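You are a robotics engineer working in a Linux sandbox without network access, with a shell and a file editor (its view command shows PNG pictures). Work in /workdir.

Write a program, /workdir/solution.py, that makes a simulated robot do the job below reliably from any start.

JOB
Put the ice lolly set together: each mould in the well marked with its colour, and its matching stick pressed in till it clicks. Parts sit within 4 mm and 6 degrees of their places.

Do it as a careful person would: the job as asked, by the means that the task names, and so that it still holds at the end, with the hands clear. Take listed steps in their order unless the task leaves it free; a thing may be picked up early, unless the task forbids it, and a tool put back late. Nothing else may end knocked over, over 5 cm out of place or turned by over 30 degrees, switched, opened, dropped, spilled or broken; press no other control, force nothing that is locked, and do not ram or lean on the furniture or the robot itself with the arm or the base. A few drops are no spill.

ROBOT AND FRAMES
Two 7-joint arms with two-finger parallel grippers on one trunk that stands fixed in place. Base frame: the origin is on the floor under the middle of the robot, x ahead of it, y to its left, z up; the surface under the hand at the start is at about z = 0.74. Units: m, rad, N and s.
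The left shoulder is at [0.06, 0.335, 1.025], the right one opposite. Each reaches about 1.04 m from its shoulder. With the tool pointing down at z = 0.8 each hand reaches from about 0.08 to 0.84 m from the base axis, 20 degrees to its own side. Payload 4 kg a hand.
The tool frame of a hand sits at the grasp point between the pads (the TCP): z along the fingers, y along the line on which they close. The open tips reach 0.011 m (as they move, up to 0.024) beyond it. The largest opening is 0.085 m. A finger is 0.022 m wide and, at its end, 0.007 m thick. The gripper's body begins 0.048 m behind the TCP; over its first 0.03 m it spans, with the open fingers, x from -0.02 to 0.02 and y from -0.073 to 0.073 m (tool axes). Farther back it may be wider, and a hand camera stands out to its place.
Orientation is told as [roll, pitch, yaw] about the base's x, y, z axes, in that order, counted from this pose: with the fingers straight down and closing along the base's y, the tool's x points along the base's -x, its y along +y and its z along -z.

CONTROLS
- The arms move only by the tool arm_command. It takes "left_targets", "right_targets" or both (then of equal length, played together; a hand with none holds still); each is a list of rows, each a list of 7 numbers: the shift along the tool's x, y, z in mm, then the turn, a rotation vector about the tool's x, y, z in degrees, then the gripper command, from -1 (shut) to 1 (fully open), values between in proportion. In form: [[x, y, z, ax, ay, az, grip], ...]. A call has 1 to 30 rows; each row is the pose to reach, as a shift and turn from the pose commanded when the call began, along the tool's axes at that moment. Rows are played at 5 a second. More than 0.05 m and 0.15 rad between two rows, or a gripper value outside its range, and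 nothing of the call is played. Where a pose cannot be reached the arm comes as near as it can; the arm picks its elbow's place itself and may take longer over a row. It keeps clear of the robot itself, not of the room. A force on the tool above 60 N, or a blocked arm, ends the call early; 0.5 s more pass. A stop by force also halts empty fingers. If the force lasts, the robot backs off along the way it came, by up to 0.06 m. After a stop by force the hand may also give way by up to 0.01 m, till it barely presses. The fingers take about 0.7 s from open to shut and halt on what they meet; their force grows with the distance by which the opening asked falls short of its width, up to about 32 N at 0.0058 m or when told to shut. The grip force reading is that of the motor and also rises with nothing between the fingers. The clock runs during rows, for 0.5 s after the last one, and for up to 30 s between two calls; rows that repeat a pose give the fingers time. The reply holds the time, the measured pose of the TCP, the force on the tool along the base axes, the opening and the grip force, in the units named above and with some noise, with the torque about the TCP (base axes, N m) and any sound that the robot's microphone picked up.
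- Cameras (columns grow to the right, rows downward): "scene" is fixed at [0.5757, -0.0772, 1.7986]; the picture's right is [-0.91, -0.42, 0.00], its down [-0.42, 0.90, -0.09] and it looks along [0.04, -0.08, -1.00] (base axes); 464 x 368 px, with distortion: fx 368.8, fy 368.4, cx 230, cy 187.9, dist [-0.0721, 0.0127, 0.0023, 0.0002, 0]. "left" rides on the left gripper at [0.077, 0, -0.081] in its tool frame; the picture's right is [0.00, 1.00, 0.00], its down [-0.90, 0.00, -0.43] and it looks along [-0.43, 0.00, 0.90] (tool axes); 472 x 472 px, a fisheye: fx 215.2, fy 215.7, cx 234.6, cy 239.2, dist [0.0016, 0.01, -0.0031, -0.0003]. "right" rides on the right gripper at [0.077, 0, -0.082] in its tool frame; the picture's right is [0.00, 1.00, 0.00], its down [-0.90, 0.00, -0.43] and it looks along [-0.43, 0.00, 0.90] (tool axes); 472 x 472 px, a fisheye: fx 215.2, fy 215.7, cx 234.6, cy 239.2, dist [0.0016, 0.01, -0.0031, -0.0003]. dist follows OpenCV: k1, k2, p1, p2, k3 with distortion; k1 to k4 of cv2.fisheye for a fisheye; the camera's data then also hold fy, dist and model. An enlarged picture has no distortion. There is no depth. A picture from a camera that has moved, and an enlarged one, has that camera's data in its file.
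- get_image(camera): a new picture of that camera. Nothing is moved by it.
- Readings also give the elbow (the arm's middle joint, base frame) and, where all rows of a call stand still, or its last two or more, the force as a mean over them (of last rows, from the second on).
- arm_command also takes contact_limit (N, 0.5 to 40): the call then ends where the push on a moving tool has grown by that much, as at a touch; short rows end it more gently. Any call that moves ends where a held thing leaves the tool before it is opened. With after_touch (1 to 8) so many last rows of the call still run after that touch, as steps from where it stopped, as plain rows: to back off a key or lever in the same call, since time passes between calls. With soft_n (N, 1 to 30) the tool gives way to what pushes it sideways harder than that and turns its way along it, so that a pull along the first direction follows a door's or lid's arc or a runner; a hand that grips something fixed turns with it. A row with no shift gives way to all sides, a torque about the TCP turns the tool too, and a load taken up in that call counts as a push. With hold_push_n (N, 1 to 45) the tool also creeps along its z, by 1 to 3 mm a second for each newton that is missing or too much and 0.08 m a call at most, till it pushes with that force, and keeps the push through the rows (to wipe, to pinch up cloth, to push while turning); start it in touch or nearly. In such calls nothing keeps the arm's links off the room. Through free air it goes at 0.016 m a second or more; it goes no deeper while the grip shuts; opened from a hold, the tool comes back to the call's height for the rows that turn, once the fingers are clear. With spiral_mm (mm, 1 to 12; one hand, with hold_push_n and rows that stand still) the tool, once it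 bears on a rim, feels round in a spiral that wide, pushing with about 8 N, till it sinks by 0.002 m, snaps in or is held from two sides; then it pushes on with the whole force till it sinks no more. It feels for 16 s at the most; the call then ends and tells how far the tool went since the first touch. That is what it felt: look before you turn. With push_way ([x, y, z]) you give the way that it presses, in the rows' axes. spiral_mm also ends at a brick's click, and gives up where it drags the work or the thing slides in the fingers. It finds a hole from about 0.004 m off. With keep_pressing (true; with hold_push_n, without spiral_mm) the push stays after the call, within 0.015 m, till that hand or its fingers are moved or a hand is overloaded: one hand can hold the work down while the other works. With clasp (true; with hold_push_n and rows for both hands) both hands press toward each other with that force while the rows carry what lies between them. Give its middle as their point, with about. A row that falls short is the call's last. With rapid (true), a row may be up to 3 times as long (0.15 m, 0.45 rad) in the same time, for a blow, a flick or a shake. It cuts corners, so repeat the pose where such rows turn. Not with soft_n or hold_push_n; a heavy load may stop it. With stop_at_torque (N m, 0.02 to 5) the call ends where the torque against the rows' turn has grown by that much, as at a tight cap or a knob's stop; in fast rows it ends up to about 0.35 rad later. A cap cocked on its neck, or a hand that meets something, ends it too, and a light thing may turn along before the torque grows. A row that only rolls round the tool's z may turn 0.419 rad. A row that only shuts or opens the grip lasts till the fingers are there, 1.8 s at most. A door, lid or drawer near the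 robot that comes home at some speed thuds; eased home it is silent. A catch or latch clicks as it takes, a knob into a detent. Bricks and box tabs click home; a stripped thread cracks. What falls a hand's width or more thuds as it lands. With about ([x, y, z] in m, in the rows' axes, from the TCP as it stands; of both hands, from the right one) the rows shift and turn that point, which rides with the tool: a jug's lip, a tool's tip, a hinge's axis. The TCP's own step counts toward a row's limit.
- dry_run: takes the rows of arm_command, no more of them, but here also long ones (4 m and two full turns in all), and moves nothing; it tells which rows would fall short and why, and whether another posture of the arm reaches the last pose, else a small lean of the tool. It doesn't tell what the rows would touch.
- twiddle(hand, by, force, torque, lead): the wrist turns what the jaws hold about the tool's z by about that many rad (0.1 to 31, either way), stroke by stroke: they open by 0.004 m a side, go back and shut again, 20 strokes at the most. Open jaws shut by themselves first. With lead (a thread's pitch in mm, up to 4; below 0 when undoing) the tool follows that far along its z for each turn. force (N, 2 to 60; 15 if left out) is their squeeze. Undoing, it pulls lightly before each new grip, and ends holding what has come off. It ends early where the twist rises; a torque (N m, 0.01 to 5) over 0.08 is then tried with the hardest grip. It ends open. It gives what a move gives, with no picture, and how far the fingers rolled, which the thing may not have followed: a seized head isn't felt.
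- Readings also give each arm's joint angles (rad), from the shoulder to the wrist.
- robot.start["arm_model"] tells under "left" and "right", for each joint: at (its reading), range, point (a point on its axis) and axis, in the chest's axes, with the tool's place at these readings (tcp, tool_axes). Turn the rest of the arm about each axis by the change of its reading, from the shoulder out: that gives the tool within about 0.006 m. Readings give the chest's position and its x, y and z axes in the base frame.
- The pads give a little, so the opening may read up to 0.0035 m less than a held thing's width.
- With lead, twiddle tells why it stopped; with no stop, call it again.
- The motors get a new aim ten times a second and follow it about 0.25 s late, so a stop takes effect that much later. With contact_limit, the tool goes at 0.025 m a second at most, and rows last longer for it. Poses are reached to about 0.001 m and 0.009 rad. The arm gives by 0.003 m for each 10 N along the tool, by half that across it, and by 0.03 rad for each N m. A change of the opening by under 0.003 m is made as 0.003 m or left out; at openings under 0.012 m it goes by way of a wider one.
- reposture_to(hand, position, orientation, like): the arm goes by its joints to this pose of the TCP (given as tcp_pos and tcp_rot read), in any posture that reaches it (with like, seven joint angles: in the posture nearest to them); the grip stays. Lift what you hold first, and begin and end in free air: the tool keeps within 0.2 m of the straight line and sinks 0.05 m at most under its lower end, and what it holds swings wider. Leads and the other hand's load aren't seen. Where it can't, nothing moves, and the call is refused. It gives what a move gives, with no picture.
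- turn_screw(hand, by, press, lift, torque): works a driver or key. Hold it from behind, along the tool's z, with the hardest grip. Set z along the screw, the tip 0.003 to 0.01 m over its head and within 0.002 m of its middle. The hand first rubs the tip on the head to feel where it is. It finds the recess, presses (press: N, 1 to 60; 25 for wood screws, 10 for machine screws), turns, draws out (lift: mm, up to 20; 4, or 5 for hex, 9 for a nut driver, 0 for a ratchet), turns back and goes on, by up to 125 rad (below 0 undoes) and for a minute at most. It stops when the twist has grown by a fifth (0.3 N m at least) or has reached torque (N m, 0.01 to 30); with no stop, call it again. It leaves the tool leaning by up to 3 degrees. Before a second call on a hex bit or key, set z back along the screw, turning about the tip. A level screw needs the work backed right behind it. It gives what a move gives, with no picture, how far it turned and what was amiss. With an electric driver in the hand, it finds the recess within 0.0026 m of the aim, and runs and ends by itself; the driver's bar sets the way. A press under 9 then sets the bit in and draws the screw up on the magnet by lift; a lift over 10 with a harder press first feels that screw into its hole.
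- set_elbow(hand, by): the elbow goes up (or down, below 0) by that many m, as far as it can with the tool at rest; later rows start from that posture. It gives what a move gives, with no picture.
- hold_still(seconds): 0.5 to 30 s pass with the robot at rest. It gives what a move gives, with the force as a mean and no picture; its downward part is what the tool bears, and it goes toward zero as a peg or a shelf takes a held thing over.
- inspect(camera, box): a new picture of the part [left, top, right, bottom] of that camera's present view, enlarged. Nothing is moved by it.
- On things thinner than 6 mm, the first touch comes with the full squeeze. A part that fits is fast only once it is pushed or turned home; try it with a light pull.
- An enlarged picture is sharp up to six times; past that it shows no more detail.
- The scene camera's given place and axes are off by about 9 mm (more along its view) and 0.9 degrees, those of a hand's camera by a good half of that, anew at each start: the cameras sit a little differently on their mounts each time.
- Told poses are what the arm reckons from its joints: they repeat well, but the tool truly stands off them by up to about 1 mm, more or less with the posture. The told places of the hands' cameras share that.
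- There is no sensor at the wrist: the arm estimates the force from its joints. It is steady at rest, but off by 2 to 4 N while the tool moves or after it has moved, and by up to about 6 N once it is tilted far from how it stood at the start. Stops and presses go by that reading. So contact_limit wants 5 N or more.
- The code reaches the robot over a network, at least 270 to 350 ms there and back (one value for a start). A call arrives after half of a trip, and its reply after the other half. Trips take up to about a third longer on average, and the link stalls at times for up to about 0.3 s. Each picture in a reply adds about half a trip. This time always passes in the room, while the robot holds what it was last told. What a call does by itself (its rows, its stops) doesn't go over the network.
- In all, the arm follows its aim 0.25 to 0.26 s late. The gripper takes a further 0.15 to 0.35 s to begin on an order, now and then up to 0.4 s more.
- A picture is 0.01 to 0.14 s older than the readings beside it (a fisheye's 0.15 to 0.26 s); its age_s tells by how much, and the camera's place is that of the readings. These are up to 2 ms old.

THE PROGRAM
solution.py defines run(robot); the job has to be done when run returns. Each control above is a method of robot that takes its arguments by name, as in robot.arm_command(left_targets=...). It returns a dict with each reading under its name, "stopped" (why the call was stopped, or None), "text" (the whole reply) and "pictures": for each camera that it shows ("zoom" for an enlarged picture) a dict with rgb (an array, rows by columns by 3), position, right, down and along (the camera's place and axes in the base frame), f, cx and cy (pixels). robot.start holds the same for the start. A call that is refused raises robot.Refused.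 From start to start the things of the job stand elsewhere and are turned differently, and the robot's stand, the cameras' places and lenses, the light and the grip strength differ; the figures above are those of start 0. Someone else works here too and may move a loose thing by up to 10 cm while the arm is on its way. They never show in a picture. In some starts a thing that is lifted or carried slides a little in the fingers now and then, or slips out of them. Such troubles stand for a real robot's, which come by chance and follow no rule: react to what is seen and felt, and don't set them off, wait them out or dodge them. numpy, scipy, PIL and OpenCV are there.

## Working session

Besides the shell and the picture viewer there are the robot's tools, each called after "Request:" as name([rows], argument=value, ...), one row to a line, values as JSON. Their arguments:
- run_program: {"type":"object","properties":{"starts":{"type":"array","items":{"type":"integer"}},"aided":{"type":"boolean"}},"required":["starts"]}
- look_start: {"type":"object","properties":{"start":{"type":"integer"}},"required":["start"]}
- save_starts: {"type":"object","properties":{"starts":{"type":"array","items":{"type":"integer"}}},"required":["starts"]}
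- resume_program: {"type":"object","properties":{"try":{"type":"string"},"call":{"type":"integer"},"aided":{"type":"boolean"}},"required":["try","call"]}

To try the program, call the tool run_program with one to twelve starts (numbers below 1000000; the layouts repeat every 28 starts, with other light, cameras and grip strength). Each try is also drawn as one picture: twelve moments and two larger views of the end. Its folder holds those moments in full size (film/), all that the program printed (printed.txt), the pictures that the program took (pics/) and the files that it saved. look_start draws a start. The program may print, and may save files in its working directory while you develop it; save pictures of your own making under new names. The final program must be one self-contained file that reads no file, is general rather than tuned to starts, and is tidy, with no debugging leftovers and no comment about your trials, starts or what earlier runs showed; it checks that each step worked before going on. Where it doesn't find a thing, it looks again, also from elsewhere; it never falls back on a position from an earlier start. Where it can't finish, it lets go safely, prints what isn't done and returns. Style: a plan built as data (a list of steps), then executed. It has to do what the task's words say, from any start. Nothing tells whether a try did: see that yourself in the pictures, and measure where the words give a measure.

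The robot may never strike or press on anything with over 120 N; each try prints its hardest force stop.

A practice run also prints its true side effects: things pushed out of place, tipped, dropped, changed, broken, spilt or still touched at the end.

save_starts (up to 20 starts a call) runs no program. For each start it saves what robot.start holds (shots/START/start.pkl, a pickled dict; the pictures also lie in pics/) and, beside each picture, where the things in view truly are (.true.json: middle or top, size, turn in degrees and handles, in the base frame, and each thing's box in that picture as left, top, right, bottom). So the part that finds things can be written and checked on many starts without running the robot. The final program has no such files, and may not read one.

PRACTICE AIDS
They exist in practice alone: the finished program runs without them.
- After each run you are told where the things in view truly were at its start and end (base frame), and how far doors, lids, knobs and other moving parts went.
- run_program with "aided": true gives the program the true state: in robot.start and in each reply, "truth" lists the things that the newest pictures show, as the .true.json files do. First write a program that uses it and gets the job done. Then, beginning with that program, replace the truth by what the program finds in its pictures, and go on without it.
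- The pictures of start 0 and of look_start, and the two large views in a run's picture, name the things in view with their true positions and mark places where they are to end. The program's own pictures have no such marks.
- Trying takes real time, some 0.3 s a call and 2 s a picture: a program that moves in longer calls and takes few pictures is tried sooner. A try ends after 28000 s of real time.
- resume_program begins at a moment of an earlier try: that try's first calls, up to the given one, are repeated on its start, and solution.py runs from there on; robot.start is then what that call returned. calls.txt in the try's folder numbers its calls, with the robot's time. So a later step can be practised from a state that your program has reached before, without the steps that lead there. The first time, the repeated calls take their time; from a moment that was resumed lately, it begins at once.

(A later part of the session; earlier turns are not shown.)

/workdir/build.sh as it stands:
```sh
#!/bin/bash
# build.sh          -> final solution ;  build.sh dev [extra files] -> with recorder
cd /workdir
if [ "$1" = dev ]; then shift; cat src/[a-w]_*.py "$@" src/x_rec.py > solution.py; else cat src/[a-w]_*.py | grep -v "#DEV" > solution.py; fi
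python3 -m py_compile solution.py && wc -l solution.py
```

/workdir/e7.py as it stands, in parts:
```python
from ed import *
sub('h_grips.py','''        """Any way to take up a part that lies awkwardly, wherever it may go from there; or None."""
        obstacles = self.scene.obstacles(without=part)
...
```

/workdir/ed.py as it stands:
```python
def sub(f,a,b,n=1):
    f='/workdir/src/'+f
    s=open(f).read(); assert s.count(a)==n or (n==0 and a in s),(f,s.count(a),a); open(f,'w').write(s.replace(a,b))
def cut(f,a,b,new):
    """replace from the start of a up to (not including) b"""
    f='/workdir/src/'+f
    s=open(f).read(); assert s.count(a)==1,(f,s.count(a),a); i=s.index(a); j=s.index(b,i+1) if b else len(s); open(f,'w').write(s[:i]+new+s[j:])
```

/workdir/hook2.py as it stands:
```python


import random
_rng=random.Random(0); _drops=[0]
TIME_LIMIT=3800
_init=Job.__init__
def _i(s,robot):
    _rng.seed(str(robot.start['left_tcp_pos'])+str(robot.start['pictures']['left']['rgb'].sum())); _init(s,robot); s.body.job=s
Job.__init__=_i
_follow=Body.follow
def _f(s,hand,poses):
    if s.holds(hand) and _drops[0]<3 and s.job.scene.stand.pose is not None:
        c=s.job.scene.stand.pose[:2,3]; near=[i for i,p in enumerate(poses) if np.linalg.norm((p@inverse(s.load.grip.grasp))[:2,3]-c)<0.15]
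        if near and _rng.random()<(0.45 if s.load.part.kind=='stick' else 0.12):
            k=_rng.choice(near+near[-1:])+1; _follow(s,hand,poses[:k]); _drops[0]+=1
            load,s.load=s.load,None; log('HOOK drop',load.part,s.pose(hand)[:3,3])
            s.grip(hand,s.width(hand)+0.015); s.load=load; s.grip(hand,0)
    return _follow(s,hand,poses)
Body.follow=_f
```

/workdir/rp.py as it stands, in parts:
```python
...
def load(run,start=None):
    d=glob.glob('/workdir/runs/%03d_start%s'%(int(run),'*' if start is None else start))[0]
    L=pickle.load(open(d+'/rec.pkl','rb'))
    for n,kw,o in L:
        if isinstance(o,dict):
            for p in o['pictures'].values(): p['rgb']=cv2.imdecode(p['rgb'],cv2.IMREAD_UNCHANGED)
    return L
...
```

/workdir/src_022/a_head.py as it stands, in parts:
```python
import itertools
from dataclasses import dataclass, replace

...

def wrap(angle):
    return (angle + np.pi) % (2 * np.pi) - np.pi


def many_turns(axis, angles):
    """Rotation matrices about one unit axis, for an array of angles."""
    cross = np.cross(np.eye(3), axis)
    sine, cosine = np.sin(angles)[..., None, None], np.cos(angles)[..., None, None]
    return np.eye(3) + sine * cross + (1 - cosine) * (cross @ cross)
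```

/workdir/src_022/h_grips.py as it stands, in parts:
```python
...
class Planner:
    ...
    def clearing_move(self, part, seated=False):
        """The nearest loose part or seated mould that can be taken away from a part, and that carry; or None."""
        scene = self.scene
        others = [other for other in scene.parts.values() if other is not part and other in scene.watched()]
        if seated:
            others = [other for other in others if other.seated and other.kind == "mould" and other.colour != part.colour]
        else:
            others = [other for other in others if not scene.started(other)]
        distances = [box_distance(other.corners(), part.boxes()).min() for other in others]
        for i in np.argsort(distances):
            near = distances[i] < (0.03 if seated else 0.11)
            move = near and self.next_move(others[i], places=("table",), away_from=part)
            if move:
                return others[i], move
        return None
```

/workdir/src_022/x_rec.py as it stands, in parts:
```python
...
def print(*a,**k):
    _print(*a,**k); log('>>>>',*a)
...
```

```bash
cd /workdir && python3 - <<'EOF'
from ed import *
cut('a_head.py','def wrap(angle):','def many_turns','')
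sub('h_grips.py','''        if seated:
            others = [other for other in others if other.seated and other.kind == "mould" and other.colour != part.colour]
''','''        if seated:
            own = scene.parts["mould", part.colour]
            others = [other for other in others if other.seated and other.kind == "mould" and other is not own]
''')
sub('a_head.py','import itertools\n','''"""Puts the ice lolly set together: each mould into the well of its colour, then its stick in till it clicks.

The hands' cameras find the stand, its colour labels and the parts. One arm works at a time. Each part is carried
to its seat with a grip that suits both ends, or by way of a stop where the grip is changed. Every step checks its
outcome, and after a setback the things are looked at anew. The plan and its execution are at the end of the file.
"""
import itertools
''')
EOF
grep -n "wrap(" src/*.py; ./build.sh && awk 'length>120{print FILENAME": "FNR": "length}' solution.py; cat ck.py; cat > hook3.py <<'EOF'
EOF
python3 - <<'EOF'
import pickle
L=pickle.load(open('/workdir/runs/022_start540375/rec.pkl','rb')); print(L[0][2]['left_tcp_pos'],L[0][2]['right_tcp_pos'])
import random
random.seed(23); print([28*random.randrange(1000,35000)+l for l in (26,27,4,14,0,1,2,5,6,7,8)])
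EOF
```

```text
2153 solution.py
"""ck.py RUN: events of each start"""
import sys,glob,re
for d in sorted(glob.glob('runs/%03d_start*'%int(sys.argv[1]))):
    if len(sys.argv)>2 and d.split('start')[1] not in sys.argv[2:]: continue
    print('==',d[5:],'L%d'%(int(d.split('start')[1])%28))
    for l in open(d+'/log.txt'):
        if re.search('>>>>|HOOK|PUSH',l) and 'All moulds' not in l: print('  ',l.rstrip().replace('>>>> ','')[:150])
[0.4451, 0.1168, 1.0976] [0.497, -0.3828, 1.0344]
[559998, 181327, 59336, 590870, 805560, 723801, 685078, 267097, 380302, 518651, 843788]
```

```bash
cd /workdir && sed 's/if s.holds(hand) and _drops\[0\]<3/if abs(s.robot.start["left_tcp_pos"][0]-0.4451)+abs(s.robot.start["left_tcp_pos"][1]-0.1168)<0.0005 and s.holds(hand) and _drops[0]<3/; /^TIME_LIMIT/d' hook2.py > hook3.py && cat hook3.py | sed -n 8,12p | cut -c1-200 && ./build.sh dev hook3.py && cp -r src src_023
```

```text
Job.__init__=_i
_follow=Body.follow
def _f(s,hand,poses):
    if abs(s.robot.start["left_tcp_pos"][0]-0.4451)+abs(s.robot.start["left_tcp_pos"][1]-0.1168)<0.0005 and s.holds(hand) and _drops[0]<3 and s.job.scene.stand.pose is not None:
        c=s.job.scene.stand.pose[:2,3]; near=[i for i,p in enumerate(poses) if np.linalg.norm((p@inverse(s.load.grip.grasp))[:2,3]-c)<0.15]
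2227 solution.py
```

Request:
run_program(starts=[540375,559998,181327,59336,590870,805560,723801,685078,267097,380302,518651,843788])

```text
start 540375: the program ran to its end; ended at 1804 s after 845 calls; force stops 0; side effects: none; picture: runs/023_start540375/film.png
truly, at the start (base frame, m): lolly stand middle [0.724, -0.343, 0.76], turned -4.0 degrees; red lolly mould middle [0.553, -0.219, 0.782], turned -65.0 degrees; orange lolly mould middle [0.546, -0.474, 0.782], turned -178.0 degrees; yellow lolly mould middle [0.691, -0.146, 0.782], turned 126.0 degrees; green lolly mould middle [0.525, -0.289, 0.782], turned -98.0 degrees; blue lolly mould middle [0.411, -0.366, 0.782], turned -4.0 degrees; purple lolly mould middle [0.555, -0.402, 0.782], turned -10.0 degrees; red lolly stick middle [0.682, -0.523, 0.76], turned 111.0 degrees; orange lolly stick middle [0.677, -0.031, 0.76], turned 27.0 degrees; yellow lolly stick middle [0.35, 0.168, 0.76], turned -8.0 degrees; green lolly stick middle [0.365, -0.549, 0.76], turned -109.0 degrees; blue lolly stick middle [0.586, -0.823, 0.76], turned 33.0 degrees; purple lolly stick middle [0.791, 0.187, 0.76], turned -69.0 degrees; stick holder middle [0.56, 0.2, 0.772], turned -90.0 degrees; stick holder middle [0.56, -0.68, 0.772], turned -90.0 degrees
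truly, at the end (base frame, m): lolly stand middle [0.726, -0.347, 0.76], turned -6.0 degrees; red lolly mould middle [0.648, -0.369, 0.786], turned -6.0 degrees; orange lolly mould middle [0.723, -0.377, 0.786], turned 174.0 degrees; yellow lolly mould middle [0.797, -0.385, 0.786], turned 174.0 degrees; green lolly mould middle [0.655, -0.303, 0.786], turned -6.0 degrees; blue lolly mould middle [0.73, -0.311, 0.786], turned 174.0 degrees; purple lolly mould middle [0.804, -0.319, 0.786], turned -6.0 degrees; red lolly stick middle [0.649, -0.369, 0.819], turned 175.0 degrees; orange lolly stick middle [0.723, -0.377, 0.819], turned 174.0 degrees; yellow lolly stick middle [0.798, -0.385, 0.82], turned 174.0 degrees; green lolly stick middle [0.656, -0.304, 0.819], turned 174.0 degrees; blue lolly stick middle [0.73, -0.311, 0.819], turned 174.0 degrees; purple lolly stick middle [0.805, -0.319, 0.819], turned -6.0 degrees; stick holder middle [0.56, -0.68, 0.772], turned -90.0 degrees
seat stick purple: the purple stick slipped out of the fingers
seat stick purple: a move was refused: row 1 steps farther than a row can; nothing moved
seat stick purple: the purple stick slipped out of the fingers
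seat stick purple: the purple stick slipped out of the fingers
All moulds are in their wells, and all sticks clicked in.
calls 846 cpu 75

start 559998: the program ran to its end; ended at 1813 s after 827 calls; force stops 0; side effects: none; picture: runs/023_start559998/film.png
truly, at the start (base frame, m): lolly stand middle [0.705, -0.087, 0.76], turned -34.0 degrees; red lolly mould middle [0.507, 0.088, 0.782], turned -126.0 degrees; orange lolly mould middle [0.581, -0.272, 0.782], turned 65.0 degrees; yellow lolly mould middle [0.603, -0.39, 0.782], turned 111.0 degrees; green lolly mould middle [0.446, 0.189, 0.782], turned 124.0 degrees; blue lolly mould middle [0.811, 0.282, 0.782], turned 7.0 degrees; purple lolly mould middle [0.471, -0.07, 0.782], turned -99.0 degrees; red lolly stick middle [0.722, -0.328, 0.76], turned 6.0 degrees; orange lolly stick middle [0.545, 0.221, 0.76], turned -122.0 degrees; yellow lolly stick middle [0.743, 0.432, 0.76], turned 111.0 degrees; green lolly stick middle [0.488, -0.23, 0.76], turned 130.0 degrees; blue lolly stick middle [0.451, -0.576, 0.76], turned 58.0 degrees; purple lolly stick middle [0.795, 0.141, 0.76], turned -125.0 degrees; stick holder middle [0.66, 0.35, 0.772], turned -90.0 degrees; stick holder middle [0.66, -0.53, 0.772], turned -90.0 degrees
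truly, at the end (base frame, m): lolly stand middle [0.706, -0.088, 0.76], turned -34.0 degrees; red lolly mould middle [0.628, -0.071, 0.786], turned 146.0 degrees; orange lolly mould middle [0.69, -0.114, 0.786], turned -34.0 degrees; yellow lolly mould middle [0.753, -0.154, 0.786], turned 146.0 degrees; green lolly mould middle [0.665, -0.016, 0.786], turned -34.0 degrees; blue lolly mould middle [0.727, -0.058, 0.786], turned -34.0 degrees; purple lolly mould middle [0.789, -0.1, 0.786], turned 146.0 degrees; red lolly stick middle [0.628, -0.071, 0.819], turned 146.0 degrees; orange lolly stick middle [0.69, -0.114, 0.819], turned 147.0 degrees; yellow lolly stick middle [0.754, -0.155, 0.819], turned 146.0 degrees; green lolly stick middle [0.665, -0.016, 0.819], turned 146.0 degrees; blue lolly stick middle [0.727, -0.058, 0.819], turned 145.0 degrees; purple lolly stick middle [0.789, -0.1, 0.819], turned -34.0 degrees
seat mould purple: the purple mould slipped out of the fingers
seat mould purple: the purple mould slipped out of the fingers
seat stick red: the red stick slipped out of the fingers
All moulds are in their wells, and all sticks clicked in.
calls 828 cpu 56

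start 181327: the program ran to its end; ended at 1510 s after 680 calls; force stops 0; side effects: none; picture: runs/023_start181327/film.png
truly, at the start (base frame, m): lolly stand middle [0.654, -0.067, 0.76], turned -11.0 degrees; red lolly mould middle [0.633, 0.162, 0.782], turned 134.0 degrees; orange lolly mould middle [0.642, -0.205, 0.782], turned 155.0 degrees; yellow lolly mould middle [0.646, -0.335, 0.782], turned -5.0 degrees; green lolly mould middle [0.529, 0.176, 0.782], turned 111.0 degrees; blue lolly mould middle [0.438, -0.098, 0.782], turned 132.0 degrees; purple lolly mould middle [0.374, -0.356, 0.782], turned 102.0 degrees; red lolly stick middle [0.792, -0.448, 0.76], turned 7.0 degrees; orange lolly stick middle [0.738, 0.133, 0.76], turned 167.0 degrees; yellow lolly stick middle [0.576, 0.285, 0.76], turned -110.0 degrees; green lolly stick middle [0.812, -0.298, 0.76], turned 13.0 degrees; blue lolly stick middle [0.533, -0.223, 0.76], turned 177.0 degrees; purple lolly stick middle [0.723, 0.205, 0.76], turned -178.0 degrees; stick holder middle [0.56, -0.48, 0.772], turned -90.0 degrees; stick holder middle [0.56, 0.4, 0.772], turned -90.0 degrees
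truly, at the end (base frame, m): lolly stand middle [0.655, -0.067, 0.76], turned -11.0 degrees; red lolly mould middle [0.576, -0.081, 0.786], turned 169.0 degrees; orange lolly mould middle [0.649, -0.096, 0.786], turned 169.0 degrees; yellow lolly mould middle [0.724, -0.11, 0.786], turned -11.0 degrees; green lolly mould middle [0.589, -0.016, 0.786], turned -11.0 degrees; blue lolly mould middle [0.663, -0.031, 0.786], turned -11.0 degrees; purple lolly mould middle [0.737, -0.045, 0.786], turned -11.0 degrees; red lolly stick middle [0.576, -0.081, 0.819], turned 169.0 degrees; orange lolly stick middle [0.65, -0.096, 0.819], turned 169.0 degrees; yellow lolly stick middle [0.724, -0.11, 0.819], turned 169.0 degrees; green lolly stick middle [0.59, -0.016, 0.819], turned -11.0 degrees; blue lolly stick middle [0.663, -0.031, 0.819], turned 169.0 degrees; purple lolly stick middle [0.737, -0.046, 0.819], turned 169.0 degrees; stick holder middle [0.56, -0.48, 0.772], turned -90.0 degrees; stick holder middle [0.56, 0.4, 0.772], turned -90.0 degrees
All moulds are in their wells, and all sticks clicked in.
calls 681 cpu 52

start 59336: the program ran to its end; ended at 1565 s after 732 calls; force stops 0; side effects: none; picture: runs/023_start59336/film.png
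truly, at the start (base frame, m): lolly stand middle [0.713, -0.163, 0.76], turned -175.0 degrees; red lolly mould middle [0.429, -0.31, 0.782], turned 25.0 degrees; orange lolly mould middle [0.622, -0.356, 0.782], turned -44.0 degrees; yellow lolly mould middle [0.455, -0.108, 0.782], turned -171.0 degrees; green lolly mould middle [0.528, -0.293, 0.782], turned 17.0 degrees; blue lolly mould middle [0.392, -0.1, 0.782], turned 109.0 degrees; purple lolly mould middle [0.498, -0.515, 0.782], turned -154.0 degrees; red lolly stick middle [0.761, -0.601, 0.76], turned 163.0 degrees; orange lolly stick middle [0.738, 0.324, 0.76], turned 119.0 degrees; yellow lolly stick middle [0.396, 0.049, 0.76], turned 89.0 degrees; green lolly stick middle [0.422, -0.482, 0.76], turned -1.0 degrees; blue lolly stick middle [0.744, -0.348, 0.76], turned 109.0 degrees; purple lolly stick middle [0.395, 0.186, 0.76], turned -103.0 degrees; stick holder middle [0.543, 0.306, 0.772], turned -106.0 degrees
truly, at the end (base frame, m): lolly stand middle [0.715, -0.163, 0.76], turned -175.0 degrees; red lolly mould middle [0.786, -0.127, 0.786], turned -175.0 degrees; orange lolly mould middle [0.713, -0.134, 0.786], turned 5.0 degrees; yellow lolly mould middle [0.638, -0.141, 0.786], turned -175.0 degrees; green lolly mould middle [0.793, -0.192, 0.786], turned 5.0 degrees; blue lolly mould middle [0.719, -0.199, 0.786], turned -174.0 degrees; purple lolly mould middle [0.644, -0.206, 0.786], turned -175.0 degrees; red lolly stick middle [0.787, -0.127, 0.819], turned 6.0 degrees; orange lolly stick middle [0.713, -0.134, 0.819], turned 5.0 degrees; yellow lolly stick middle [0.639, -0.141, 0.819], turned 5.0 degrees; green lolly stick middle [0.794, -0.192, 0.819], turned 5.0 degrees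; blue lolly stick middle [0.719, -0.199, 0.819], turned 6.0 degrees; purple lolly stick middle [0.644, -0.206, 0.819], turned -175.0 degrees; stick holder middle [0.56, -0.63, 0.772], turned -90.0 degrees
seat stick purple: the purple stick slipped out of the fingers
seat stick blue: the blue stick slipped out of the fingers
All moulds are in their wells, and all sticks clicked in.
calls 733 cpu 58

start 590870: the program ran to its end; ended at 1486 s after 675 calls; force stops 0; side effects: none; picture: runs/023_start590870/film.png
truly, at the start (base frame, m): lolly stand middle [0.669, -0.172, 0.76], turned -76.0 degrees; red lolly mould middle [0.429, -0.154, 0.782], turned -139.0 degrees; orange lolly mould middle [0.756, -0.547, 0.782], turned 127.0 degrees; yellow lolly mould middle [0.451, -0.429, 0.782], turned -106.0 degrees; green lolly mould middle [0.728, -0.361, 0.782], turned 32.0 degrees; blue lolly mould middle [0.584, 0.09, 0.782], turned -178.0 degrees; purple lolly mould middle [0.376, -0.491, 0.782], turned 112.0 degrees; red lolly stick middle [0.588, -0.454, 0.76], turned -74.0 degrees; orange lolly stick middle [0.76, 0.049, 0.76], turned 27.0 degrees; yellow lolly stick middle [0.416, -0.058, 0.76], turned -83.0 degrees; green lolly stick middle [0.486, -0.606, 0.8], turned 54.0 degrees; blue lolly stick middle [0.813, -0.682, 0.76], turned 109.0 degrees; purple lolly stick middle [0.446, 0.252, 0.76], turned 162.0 degrees; stick holder middle [0.584, -0.608, 0.772], turned -84.0 degrees; stick holder middle [0.61, 0.25, 0.772], turned -90.0 degrees
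truly, at the end (base frame, m): lolly stand middle [0.67, -0.172, 0.76], turned -76.0 degrees; red lolly mould middle [0.623, -0.107, 0.786], turned -76.0 degrees; orange lolly mould middle [0.641, -0.179, 0.786], turned -76.0 degrees; yellow lolly mould middle [0.659, -0.252, 0.786], turned -76.0 degrees; green lolly mould middle [0.686, -0.091, 0.786], turned 104.0 degrees; blue lolly mould middle [0.705, -0.164, 0.786], turned 104.0 degrees; purple lolly mould middle [0.723, -0.237, 0.786], turned -76.0 degrees; red lolly stick middle [0.623, -0.107, 0.819], turned 104.0 degrees; orange lolly stick middle [0.641, -0.179, 0.819], turned 104.0 degrees; yellow lolly stick middle [0.659, -0.252, 0.819], turned 104.0 degrees; green lolly stick middle [0.686, -0.091, 0.819], turned 104.0 degrees; blue lolly stick middle [0.705, -0.164, 0.819], turned 104.0 degrees; purple lolly stick middle [0.723, -0.237, 0.819], turned 104.0 degrees; stick holder middle [0.585, -0.608, 0.772], turned -84.0 degrees
All moulds are in their wells, and all sticks clicked in.
calls 676 cpu 39

start 805560: the program ran to its end; ended at 1520 s after 681 calls; force stops 0; side effects: none; picture: runs/023_start805560/film.png
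truly, at the start (base frame, m): lolly stand middle [0.467, -0.156, 0.76], turned 154.0 degrees; red lolly mould middle [0.377, 0.015, 0.782], turned 57.0 degrees; orange lolly mould middle [0.784, -0.23, 0.782], turned 145.0 degrees; yellow lolly mould middle [0.684, -0.009, 0.782], turned 162.0 degrees; green lolly mould middle [0.517, 0.14, 0.782], turned -79.0 degrees; blue lolly mould middle [0.597, 0.041, 0.782], turned 44.0 degrees; purple lolly mould middle [0.713, -0.201, 0.782], turned -49.0 degrees; red lolly stick middle [0.777, -0.39, 0.76], turned 77.0 degrees; orange lolly stick middle [0.784, 0.192, 0.76], turned -88.0 degrees; yellow lolly stick middle [0.822, 0.02, 0.76], turned 164.0 degrees; green lolly stick middle [0.516, -0.467, 0.76], turned 170.0 degrees; blue lolly stick middle [0.62, -0.358, 0.76], turned 45.0 degrees; purple lolly stick middle [0.63, 0.175, 0.76], turned -173.0 degrees; stick holder middle [0.66, 0.3, 0.772], turned -90.0 degrees
truly, at the end (base frame, m): lolly stand middle [0.467, -0.156, 0.76], turned 154.0 degrees; red lolly mould middle [0.549, -0.161, 0.786], turned -26.0 degrees; orange lolly mould middle [0.481, -0.129, 0.786], turned 154.0 degrees; yellow lolly mould middle [0.414, -0.096, 0.786], turned 154.0 degrees; green lolly mould middle [0.519, -0.222, 0.786], turned 154.0 degrees; blue lolly mould middle [0.451, -0.187, 0.786], turned 154.0 degrees; purple lolly mould middle [0.385, -0.155, 0.786], turned 154.0 degrees; red lolly stick middle [0.549, -0.162, 0.819], turned -26.0 degrees; orange lolly stick middle [0.481, -0.129, 0.819], turned -26.0 degrees; yellow lolly stick middle [0.414, -0.096, 0.819], turned -26.0 degrees; green lolly stick middle [0.519, -0.222, 0.819], turned 154.0 degrees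; blue lolly stick middle [0.452, -0.188, 0.819], turned -26.0 degrees; purple lolly stick middle [0.385, -0.156, 0.819], turned -26.0 degrees
seat stick green: the green stick slipped out of the fingers
seat stick yellow: the yellow stick slipped out of the fingers
All moulds are in their wells, and all sticks clicked in.
calls 682 cpu 51

start 723801: the program ran to its end; ended at 1527 s after 690 calls; force stops 0; side effects: none; picture: runs/023_start723801/film.png
truly, at the start (base frame, m): lolly stand middle [0.543, -0.151, 0.76], turned -89.0 degrees; red lolly mould middle [0.333, 0.147, 0.782], turned 82.0 degrees; orange lolly mould middle [0.425, -0.268, 0.782], turned 83.0 degrees; yellow lolly mould middle [0.505, -0.376, 0.782], turned 120.0 degrees; green lolly mould middle [0.519, 0.14, 0.782], turned -51.0 degrees; blue lolly mould middle [0.615, 0.125, 0.782], turned 49.0 degrees; purple lolly mould middle [0.737, -0.15, 0.782], turned 61.0 degrees; red lolly stick middle [0.431, -0.675, 0.76], turned -147.0 degrees; orange lolly stick middle [0.7, 0.015, 0.76], turned 141.0 degrees; yellow lolly stick middle [0.786, 0.224, 0.76], turned 6.0 degrees; green lolly stick middle [0.724, -0.381, 0.76], turned 171.0 degrees; blue lolly stick middle [0.629, -0.426, 0.76], turned 112.0 degrees; purple lolly stick middle [0.702, 0.155, 0.76], turned 94.0 degrees; stick holder middle [0.56, 0.3, 0.772], turned -90.0 degrees; leaflet middle [0.887, -0.137, 0.873], turned -91.0 degrees; stick holder middle [0.56, -0.58, 0.772], turned -90.0 degrees
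truly, at the end (base frame, m): lolly stand middle [0.544, -0.15, 0.76], turned -89.0 degrees; red lolly mould middle [0.512, -0.077, 0.786], turned -89.0 degrees; orange lolly mould middle [0.514, -0.151, 0.786], turned 91.0 degrees; yellow lolly mould middle [0.516, -0.227, 0.786], turned 91.0 degrees; green lolly mould middle [0.578, -0.074, 0.786], turned -89.0 degrees; blue lolly mould middle [0.58, -0.15, 0.786], turned -89.0 degrees; purple lolly mould middle [0.581, -0.224, 0.786], turned 91.0 degrees; red lolly stick middle [0.512, -0.076, 0.819], turned 91.0 degrees; orange lolly stick middle [0.514, -0.151, 0.819], turned 91.0 degrees; yellow lolly stick middle [0.516, -0.227, 0.82], turned 91.0 degrees; green lolly stick middle [0.578, -0.075, 0.819], turned 92.0 degrees; blue lolly stick middle [0.58, -0.151, 0.819], turned 91.0 degrees; purple lolly stick middle [0.581, -0.225, 0.819], turned 92.0 degrees; stick holder middle [0.56, -0.58, 0.772], turned -90.0 degrees
seat stick blue: the wood holder is not where it was
All moulds are in their wells, and all sticks clicked in.
calls 691 cpu 49

start 685078: the program ran to its end; ended at 1336 s after 589 calls; force stops 0; side effects: none; picture: runs/023_start685078/film.png
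truly, at the start (base frame, m): lolly stand middle [0.675, 0.011, 0.76], turned 13.0 degrees; red lolly mould middle [0.602, -0.189, 0.782], turned -83.0 degrees; orange lolly mould middle [0.835, -0.175, 0.782], turned -99.0 degrees; yellow lolly mould middle [0.531, -0.213, 0.782], turned 16.0 degrees; green lolly mould middle [0.634, 0.317, 0.782], turned -26.0 degrees; blue lolly mould middle [0.518, -0.147, 0.782], turned -46.0 degrees; purple lolly mould middle [0.574, -0.33, 0.782], turned 102.0 degrees; red lolly stick middle [0.833, -0.353, 0.76], turned -157.0 degrees; orange lolly stick middle [0.703, 0.246, 0.76], turned -88.0 degrees; yellow lolly stick middle [0.427, 0.343, 0.76], turned -44.0 degrees; green lolly stick middle [0.462, -0.311, 0.76], turned -172.0 degrees; blue lolly stick middle [0.676, -0.307, 0.76], turned 39.0 degrees; purple lolly stick middle [0.411, 0.183, 0.76], turned -161.0 degrees; stick holder middle [0.61, 0.4, 0.772], turned -90.0 degrees; stick holder middle [0.61, -0.48, 0.772], turned -90.0 degrees
truly, at the end (base frame, m): lolly stand middle [0.676, 0.011, 0.76], turned 13.0 degrees; red lolly mould middle [0.61, -0.034, 0.786], turned -167.0 degrees; orange lolly mould middle [0.684, -0.018, 0.786], turned 13.0 degrees; yellow lolly mould middle [0.757, -0.001, 0.786], turned 12.0 degrees; green lolly mould middle [0.595, 0.03, 0.786], turned 13.0 degrees; blue lolly mould middle [0.669, 0.047, 0.786], turned 13.0 degrees; purple lolly mould middle [0.742, 0.063, 0.786], turned 13.0 degrees; red lolly stick middle [0.611, -0.034, 0.819], turned -167.0 degrees; orange lolly stick middle [0.684, -0.018, 0.819], turned -167.0 degrees; yellow lolly stick middle [0.757, -0.001, 0.819], turned 12.0 degrees; green lolly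 stick middle [0.596, 0.03, 0.819], turned 12.0 degrees; blue lolly stick middle [0.669, 0.047, 0.819], turned 12.0 degrees; purple lolly stick middle [0.743, 0.063, 0.819], turned 13.0 degrees; stick holder middle [0.61, -0.48, 0.772], turned -90.0 degrees
All moulds are in their wells, and all sticks clicked in.
calls 590 cpu 33

start 267097: the program ran to its end; ended at 1470 s after 662 calls; force stops 0; side effects: none; picture: runs/023_start267097/film.png
truly, at the start (base frame, m): lolly stand middle [0.607, -0.112, 0.76], turned -99.0 degrees; red lolly mould middle [0.472, 0.201, 0.782], turned -129.0 degrees; orange lolly mould middle [0.548, -0.292, 0.782], turned -169.0 degrees; yellow lolly mould middle [0.735, -0.29, 0.782], turned 148.0 degrees; green lolly mould middle [0.423, -0.059, 0.782], turned 33.0 degrees; blue lolly mould middle [0.44, 0.012, 0.782], turned 90.0 degrees; purple lolly mould middle [0.752, -0.545, 0.782], turned -28.0 degrees; red lolly stick middle [0.362, -0.441, 0.76], turned -74.0 degrees; orange lolly stick middle [0.48, 0.101, 0.76], turned -95.0 degrees; yellow lolly stick middle [0.726, 0.227, 0.76], turned -176.0 degrees; green lolly stick middle [0.494, -0.605, 0.759], turned -137.0 degrees; blue lolly stick middle [0.594, -0.397, 0.76], turned 46.0 degrees; purple lolly stick middle [0.587, 0.426, 0.76], turned 152.0 degrees; stick holder middle [0.533, 0.345, 0.772], turned -95.0 degrees; stick holder middle [0.56, -0.53, 0.772], turned -90.0 degrees
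truly, at the end (base frame, m): lolly stand middle [0.608, -0.112, 0.76], turned -99.0 degrees; red lolly mould middle [0.59, -0.034, 0.786], turned -99.0 degrees; orange lolly mould middle [0.579, -0.107, 0.786], turned -99.0 degrees; yellow lolly mould middle [0.567, -0.181, 0.786], turned 81.0 degrees; green lolly mould middle [0.656, -0.044, 0.786], turned 81.0 degrees; blue lolly mould middle [0.644, -0.117, 0.786], turned 81.0 degrees; purple lolly mould middle [0.632, -0.192, 0.786], turned 81.0 degrees; red lolly stick middle [0.59, -0.034, 0.819], turned 81.0 degrees; orange lolly stick middle [0.579, -0.106, 0.819], turned 81.0 degrees; yellow lolly stick middle [0.567, -0.181, 0.819], turned 81.0 degrees; green lolly stick middle [0.656, -0.044, 0.819], turned 81.0 degrees; blue lolly stick middle [0.644, -0.118, 0.819], turned 81.0 degrees; purple lolly stick middle [0.632, -0.192, 0.819], turned 81.0 degrees; stick holder middle [0.56, -0.53, 0.772], turned -90.0 degrees
seat stick red: the wood holder is not where it was
All moulds are in their wells, and all sticks clicked in.
calls 663 cpu 47

start 380302: the program ran to its end; ended at 1591 s after 679 calls; force stops 0; side effects: none; picture: runs/023_start380302/film.png
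truly, at the start (base frame, m): lolly stand middle [0.695, -0.128, 0.76], turned 87.0 degrees; red lolly mould middle [0.567, -0.007, 0.782], turned 12.0 degrees; orange lolly mould middle [0.505, -0.238, 0.782], turned 11.0 degrees; yellow lolly mould middle [0.484, -0.151, 0.782], turned -56.0 degrees; green lolly mould middle [0.621, 0.219, 0.782], turned -76.0 degrees; blue lolly mould middle [0.766, 0.196, 0.782], turned 114.0 degrees; purple lolly mould middle [0.563, -0.139, 0.782], turned -45.0 degrees; red lolly stick middle [0.515, -0.341, 0.76], turned 91.0 degrees; orange lolly stick middle [0.516, 0.316, 0.76], turned 104.0 degrees; yellow lolly stick middle [0.456, 0.202, 0.76], turned -4.0 degrees; green lolly stick middle [0.482, -0.62, 0.76], turned -90.0 degrees; blue lolly stick middle [0.357, -0.387, 0.76], turned 92.0 degrees; purple lolly stick middle [0.349, 0.01, 0.76], turned 25.0 degrees; stick holder middle [0.499, 0.386, 0.772], turned -80.0 degrees; stick holder middle [0.56, -0.53, 0.772], turned -90.0 degrees
truly, at the end (base frame, m): lolly stand middle [0.696, -0.125, 0.76], turned 87.0 degrees; red lolly mould middle [0.723, -0.201, 0.786], turned 87.0 degrees; orange lolly mould middle [0.726, -0.126, 0.786], turned 87.0 degrees; yellow lolly mould middle [0.729, -0.051, 0.786], turned -93.0 degrees; green lolly mould middle [0.656, -0.198, 0.786], turned -93.0 degrees; blue lolly mould middle [0.66, -0.124, 0.786], turned 87.0 degrees; purple lolly mould middle [0.663, -0.049, 0.786], turned -93.0 degrees; red lolly stick middle [0.723, -0.202, 0.819], turned 87.0 degrees; orange lolly stick middle [0.726, -0.127, 0.819], turned 88.0 degrees; yellow lolly stick middle [0.729, -0.052, 0.819], turned 88.0 degrees; green lolly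 stick middle [0.656, -0.198, 0.819], turned 87.0 degrees; blue lolly stick middle [0.66, -0.124, 0.819], turned 87.0 degrees; purple lolly stick middle [0.663, -0.048, 0.819], turned 87.0 degrees; stick holder middle [0.56, -0.53, 0.772], turned -90.0 degrees; stick holder middle [0.499, 0.386, 0.772], turned -80.0 degrees
All moulds are in their wells, and all sticks clicked in.
calls 680 cpu 45

start 518651: the program ran to its end; ended at 1503 s after 693 calls; force stops 0; side effects: none; picture: runs/023_start518651/film.png
truly, at the start (base frame, m): lolly stand middle [0.598, -0.138, 0.76], turned -89.0 degrees; red lolly mould middle [0.44, -0.203, 0.782], turned -52.0 degrees; orange lolly mould middle [0.465, -0.124, 0.782], turned 121.0 degrees; yellow lolly mould middle [0.441, -0.319, 0.782], turned -54.0 degrees; green lolly mould middle [0.358, 0.056, 0.782], turned -47.0 degrees; blue lolly mould middle [0.735, -0.205, 0.782], turned -118.0 degrees; purple lolly mould middle [0.617, -0.316, 0.782], turned -110.0 degrees; red lolly stick middle [0.792, -0.556, 0.76], turned 179.0 degrees; orange lolly stick middle [0.809, 0.323, 0.76], turned 30.0 degrees; yellow lolly stick middle [0.498, 0.065, 0.76], turned 15.0 degrees; green lolly stick middle [0.532, -0.403, 0.76], turned 88.0 degrees; blue lolly stick middle [0.659, -0.489, 0.76], turned -59.0 degrees; purple lolly stick middle [0.609, 0.178, 0.76], turned 101.0 degrees; stick holder middle [0.61, -0.58, 0.772], turned -90.0 degrees; stick holder middle [0.693, 0.334, 0.772], turned -122.0 degrees
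truly, at the end (base frame, m): lolly stand middle [0.599, -0.137, 0.76], turned -89.0 degrees; red lolly mould middle [0.568, -0.064, 0.786], turned -87.0 degrees; orange lolly mould middle [0.57, -0.138, 0.786], turned 91.0 degrees; yellow lolly mould middle [0.572, -0.212, 0.786], turned -89.0 degrees; green lolly mould middle [0.634, -0.061, 0.786], turned -89.0 degrees; blue lolly mould middle [0.636, -0.136, 0.786], turned -88.0 degrees; purple lolly mould middle [0.638, -0.212, 0.786], turned -89.0 degrees; red lolly stick middle [0.568, -0.063, 0.819], turned 93.0 degrees; orange lolly stick middle [0.57, -0.139, 0.819], turned 91.0 degrees; yellow lolly stick middle [0.572, -0.213, 0.819], turned 92.0 degrees; green lolly stick middle [0.634, -0.062, 0.819], turned 91.0 degrees; blue lolly stick middle [0.636, -0.136, 0.819], turned 92.0 degrees; purple lolly stick middle [0.638, -0.212, 0.819], turned 91.0 degrees; stick holder middle [0.61, -0.58, 0.772], turned -90.0 degrees
All moulds are in their wells, and all sticks clicked in.
calls 694 cpu 52

start 843788: the program ran to its end; ended at 1407 s after 635 calls; force stops 0; side effects: none; picture: runs/023_start843788/film.png
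truly, at the start (base frame, m): lolly stand middle [0.559, -0.091, 0.76], turned -89.0 degrees; red lolly mould middle [0.755, 0.047, 0.782], turned 133.0 degrees; orange lolly mould middle [0.318, -0.399, 0.782], turned 12.0 degrees; yellow lolly mould middle [0.674, -0.053, 0.782], turned 58.0 degrees; green lolly mould middle [0.486, 0.087, 0.782], turned -7.0 degrees; blue lolly mould middle [0.388, 0.218, 0.782], turned -23.0 degrees; purple lolly mould middle [0.401, -0.184, 0.782], turned -99.0 degrees; red lolly stick middle [0.371, -0.28, 0.76], turned -72.0 degrees; orange lolly stick middle [0.579, 0.159, 0.76], turned -104.0 degrees; yellow lolly stick middle [0.554, 0.473, 0.76], turned -149.0 degrees; green lolly stick middle [0.652, -0.288, 0.76], turned 93.0 degrees; blue lolly stick middle [0.422, -0.402, 0.76], turned -90.0 degrees; purple lolly stick middle [0.42, 0.368, 0.76], turned 148.0 degrees; stick holder middle [0.56, 0.35, 0.772], turned -90.0 degrees
truly, at the end (base frame, m): lolly stand middle [0.559, -0.091, 0.76], turned -89.0 degrees; red lolly mould middle [0.528, -0.016, 0.786], turned 91.0 degrees; orange lolly mould middle [0.53, -0.091, 0.786], turned -89.0 degrees; yellow lolly mould middle [0.531, -0.166, 0.786], turned 91.0 degrees; green lolly mould middle [0.595, -0.016, 0.786], turned -89.0 degrees; blue lolly mould middle [0.596, -0.091, 0.786], turned 91.0 degrees; purple lolly mould middle [0.597, -0.166, 0.786], turned -90.0 degrees; red lolly stick middle [0.528, -0.017, 0.819], turned 91.0 degrees; orange lolly stick middle [0.53, -0.09, 0.819], turned 91.0 degrees; yellow lolly stick middle [0.531, -0.166, 0.819], turned 91.0 degrees; green lolly stick middle [0.595, -0.017, 0.819], turned 91.0 degrees; blue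 lolly stick middle [0.596, -0.091, 0.819], turned 91.0 degrees; purple lolly stick middle [0.597, -0.167, 0.819], turned 90.0 degrees; stick holder middle [0.56, -0.53, 0.772], turned -90.0 degrees
seat stick purple: the purple stick slipped out of the fingers
All moulds are in their wells, and all sticks clicked in.
calls 636 cpu 45
```

```bash
cd /workdir; grep -n -B8 -A14 "was refused" runs/023_start540375/log.txt | cut -c1-200; python3 - <<'EOF'
import pickle,numpy as np
L=pickle.load(open('/workdir/runs/023_start540375/rec.pkl','rb'))
for i,(n,kw,o) in enumerate(L):
    if isinstance(o,tuple) and n=='arm_command':
        print(i,n,o); 
        for k,v in kw.items(): print(k,np.round(v,1))
EOF
```

```text
88-[291] HOOK drop purple stick [ 0.777  -0.3027  0.9747]
89-[293] >>>> seat stick purple: the purple stick slipped out of the fingers
90-[306] stand seen 2.70 agree 0.87 bare 0.00 d [-0.1 -0.3 -0. ] r [-0.   0.  -0.2] 3
91-[306] in mould purple stick seen 0.48 agree 0.31 bare 0.37 d [  1.1 -10.1  25.4] r [11.3  2.7 -6.6]
92-[306] MOVE purple stick False right 28/36 seat [ 0.8   -0.318] inf 685.4000
93-[312] measure purple stick seen 0.13 agree 0.94 bare 0.00 d [0.2 0.3 0. ] r [0.7 1.3 0.4]
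94-[314] measure purple stick seen 0.12 agree 1.00 bare 0.00 d [0.5 0.2 0.1] r [-0.1 -0.3 -0.1]
95-[317] grip 0.0279 0.0280 [0.0008 0.0054] None
96:[321] >>>> seat stick purple: a move was refused: row 1 steps farther than a row can; nothing moved
97-[321] travel 1 9 [0.88679785 1.08679785 1.07998078 1.07998078]
98-[323] HOOK drop purple stick [ 0.5914 -0.4169  1.0839]
99-[325] >>>> seat stick purple: the purple stick slipped out of the fingers
100-[338] stand seen 2.15 agree 0.97 bare 0.00 d [ 0.7 -1.9 -0.4] r [ 0.   0.1 -0.9] 3
101-[338] in mould purple stick seen 0.23 agree 0.55 bare 0.38 d [ 1.8  2.2 -6.4] r [-7.4  3.8  1.6]
102-[338] MOVE purple stick False right 58/-90 table [0.53 0.07] 10.6526 747.4000
103-[343] measure purple stick seen 0.30 agree 0.99 bare 0.00 d [-0.2  0.2 -0. ] r [ 0.7 -0.9  0.4]
104-[345] measure purple stick seen 0.30 agree 1.00 bare 0.00 d [ 0.1 -0.2  0.1] r [ 0.2 -0.1  0.1]
105-[348] grip 0.0581 0.0576 [0.0008 0.0039] None
106-[350] in hand purple stick seen 0.29 agree 0.97 bare 0.00 d [-1.8 -0.8 -0.5] r [-0.2 -0.4 -0.4]
107-[350] MOVE purple stick True right 58/-90 table [0.53 0.07] 10.6526 772.5000
108-[350] travel 1 9 [0.81916568 0.89916568 0.89925668 0.81926048]
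109-[356] in hand purple stick seen 0.29 agree 0.94 bare 0.00 d [-3.1 -0.8  0.2] r [-0.2  0.2 -0. ]
110-[358] lower 0.8 [-1.2, -1.2, 1.6] True False
321 arm_command ('refused', 'row 1 steps farther than a row can; nothing moved')
right_targets [[ 13.5   6.  -11.4   9.9  -0.9 -12.5  -1. ]
 [ 13.5   6.  -11.4   9.9  -0.9 -12.5  -1. ]]
```

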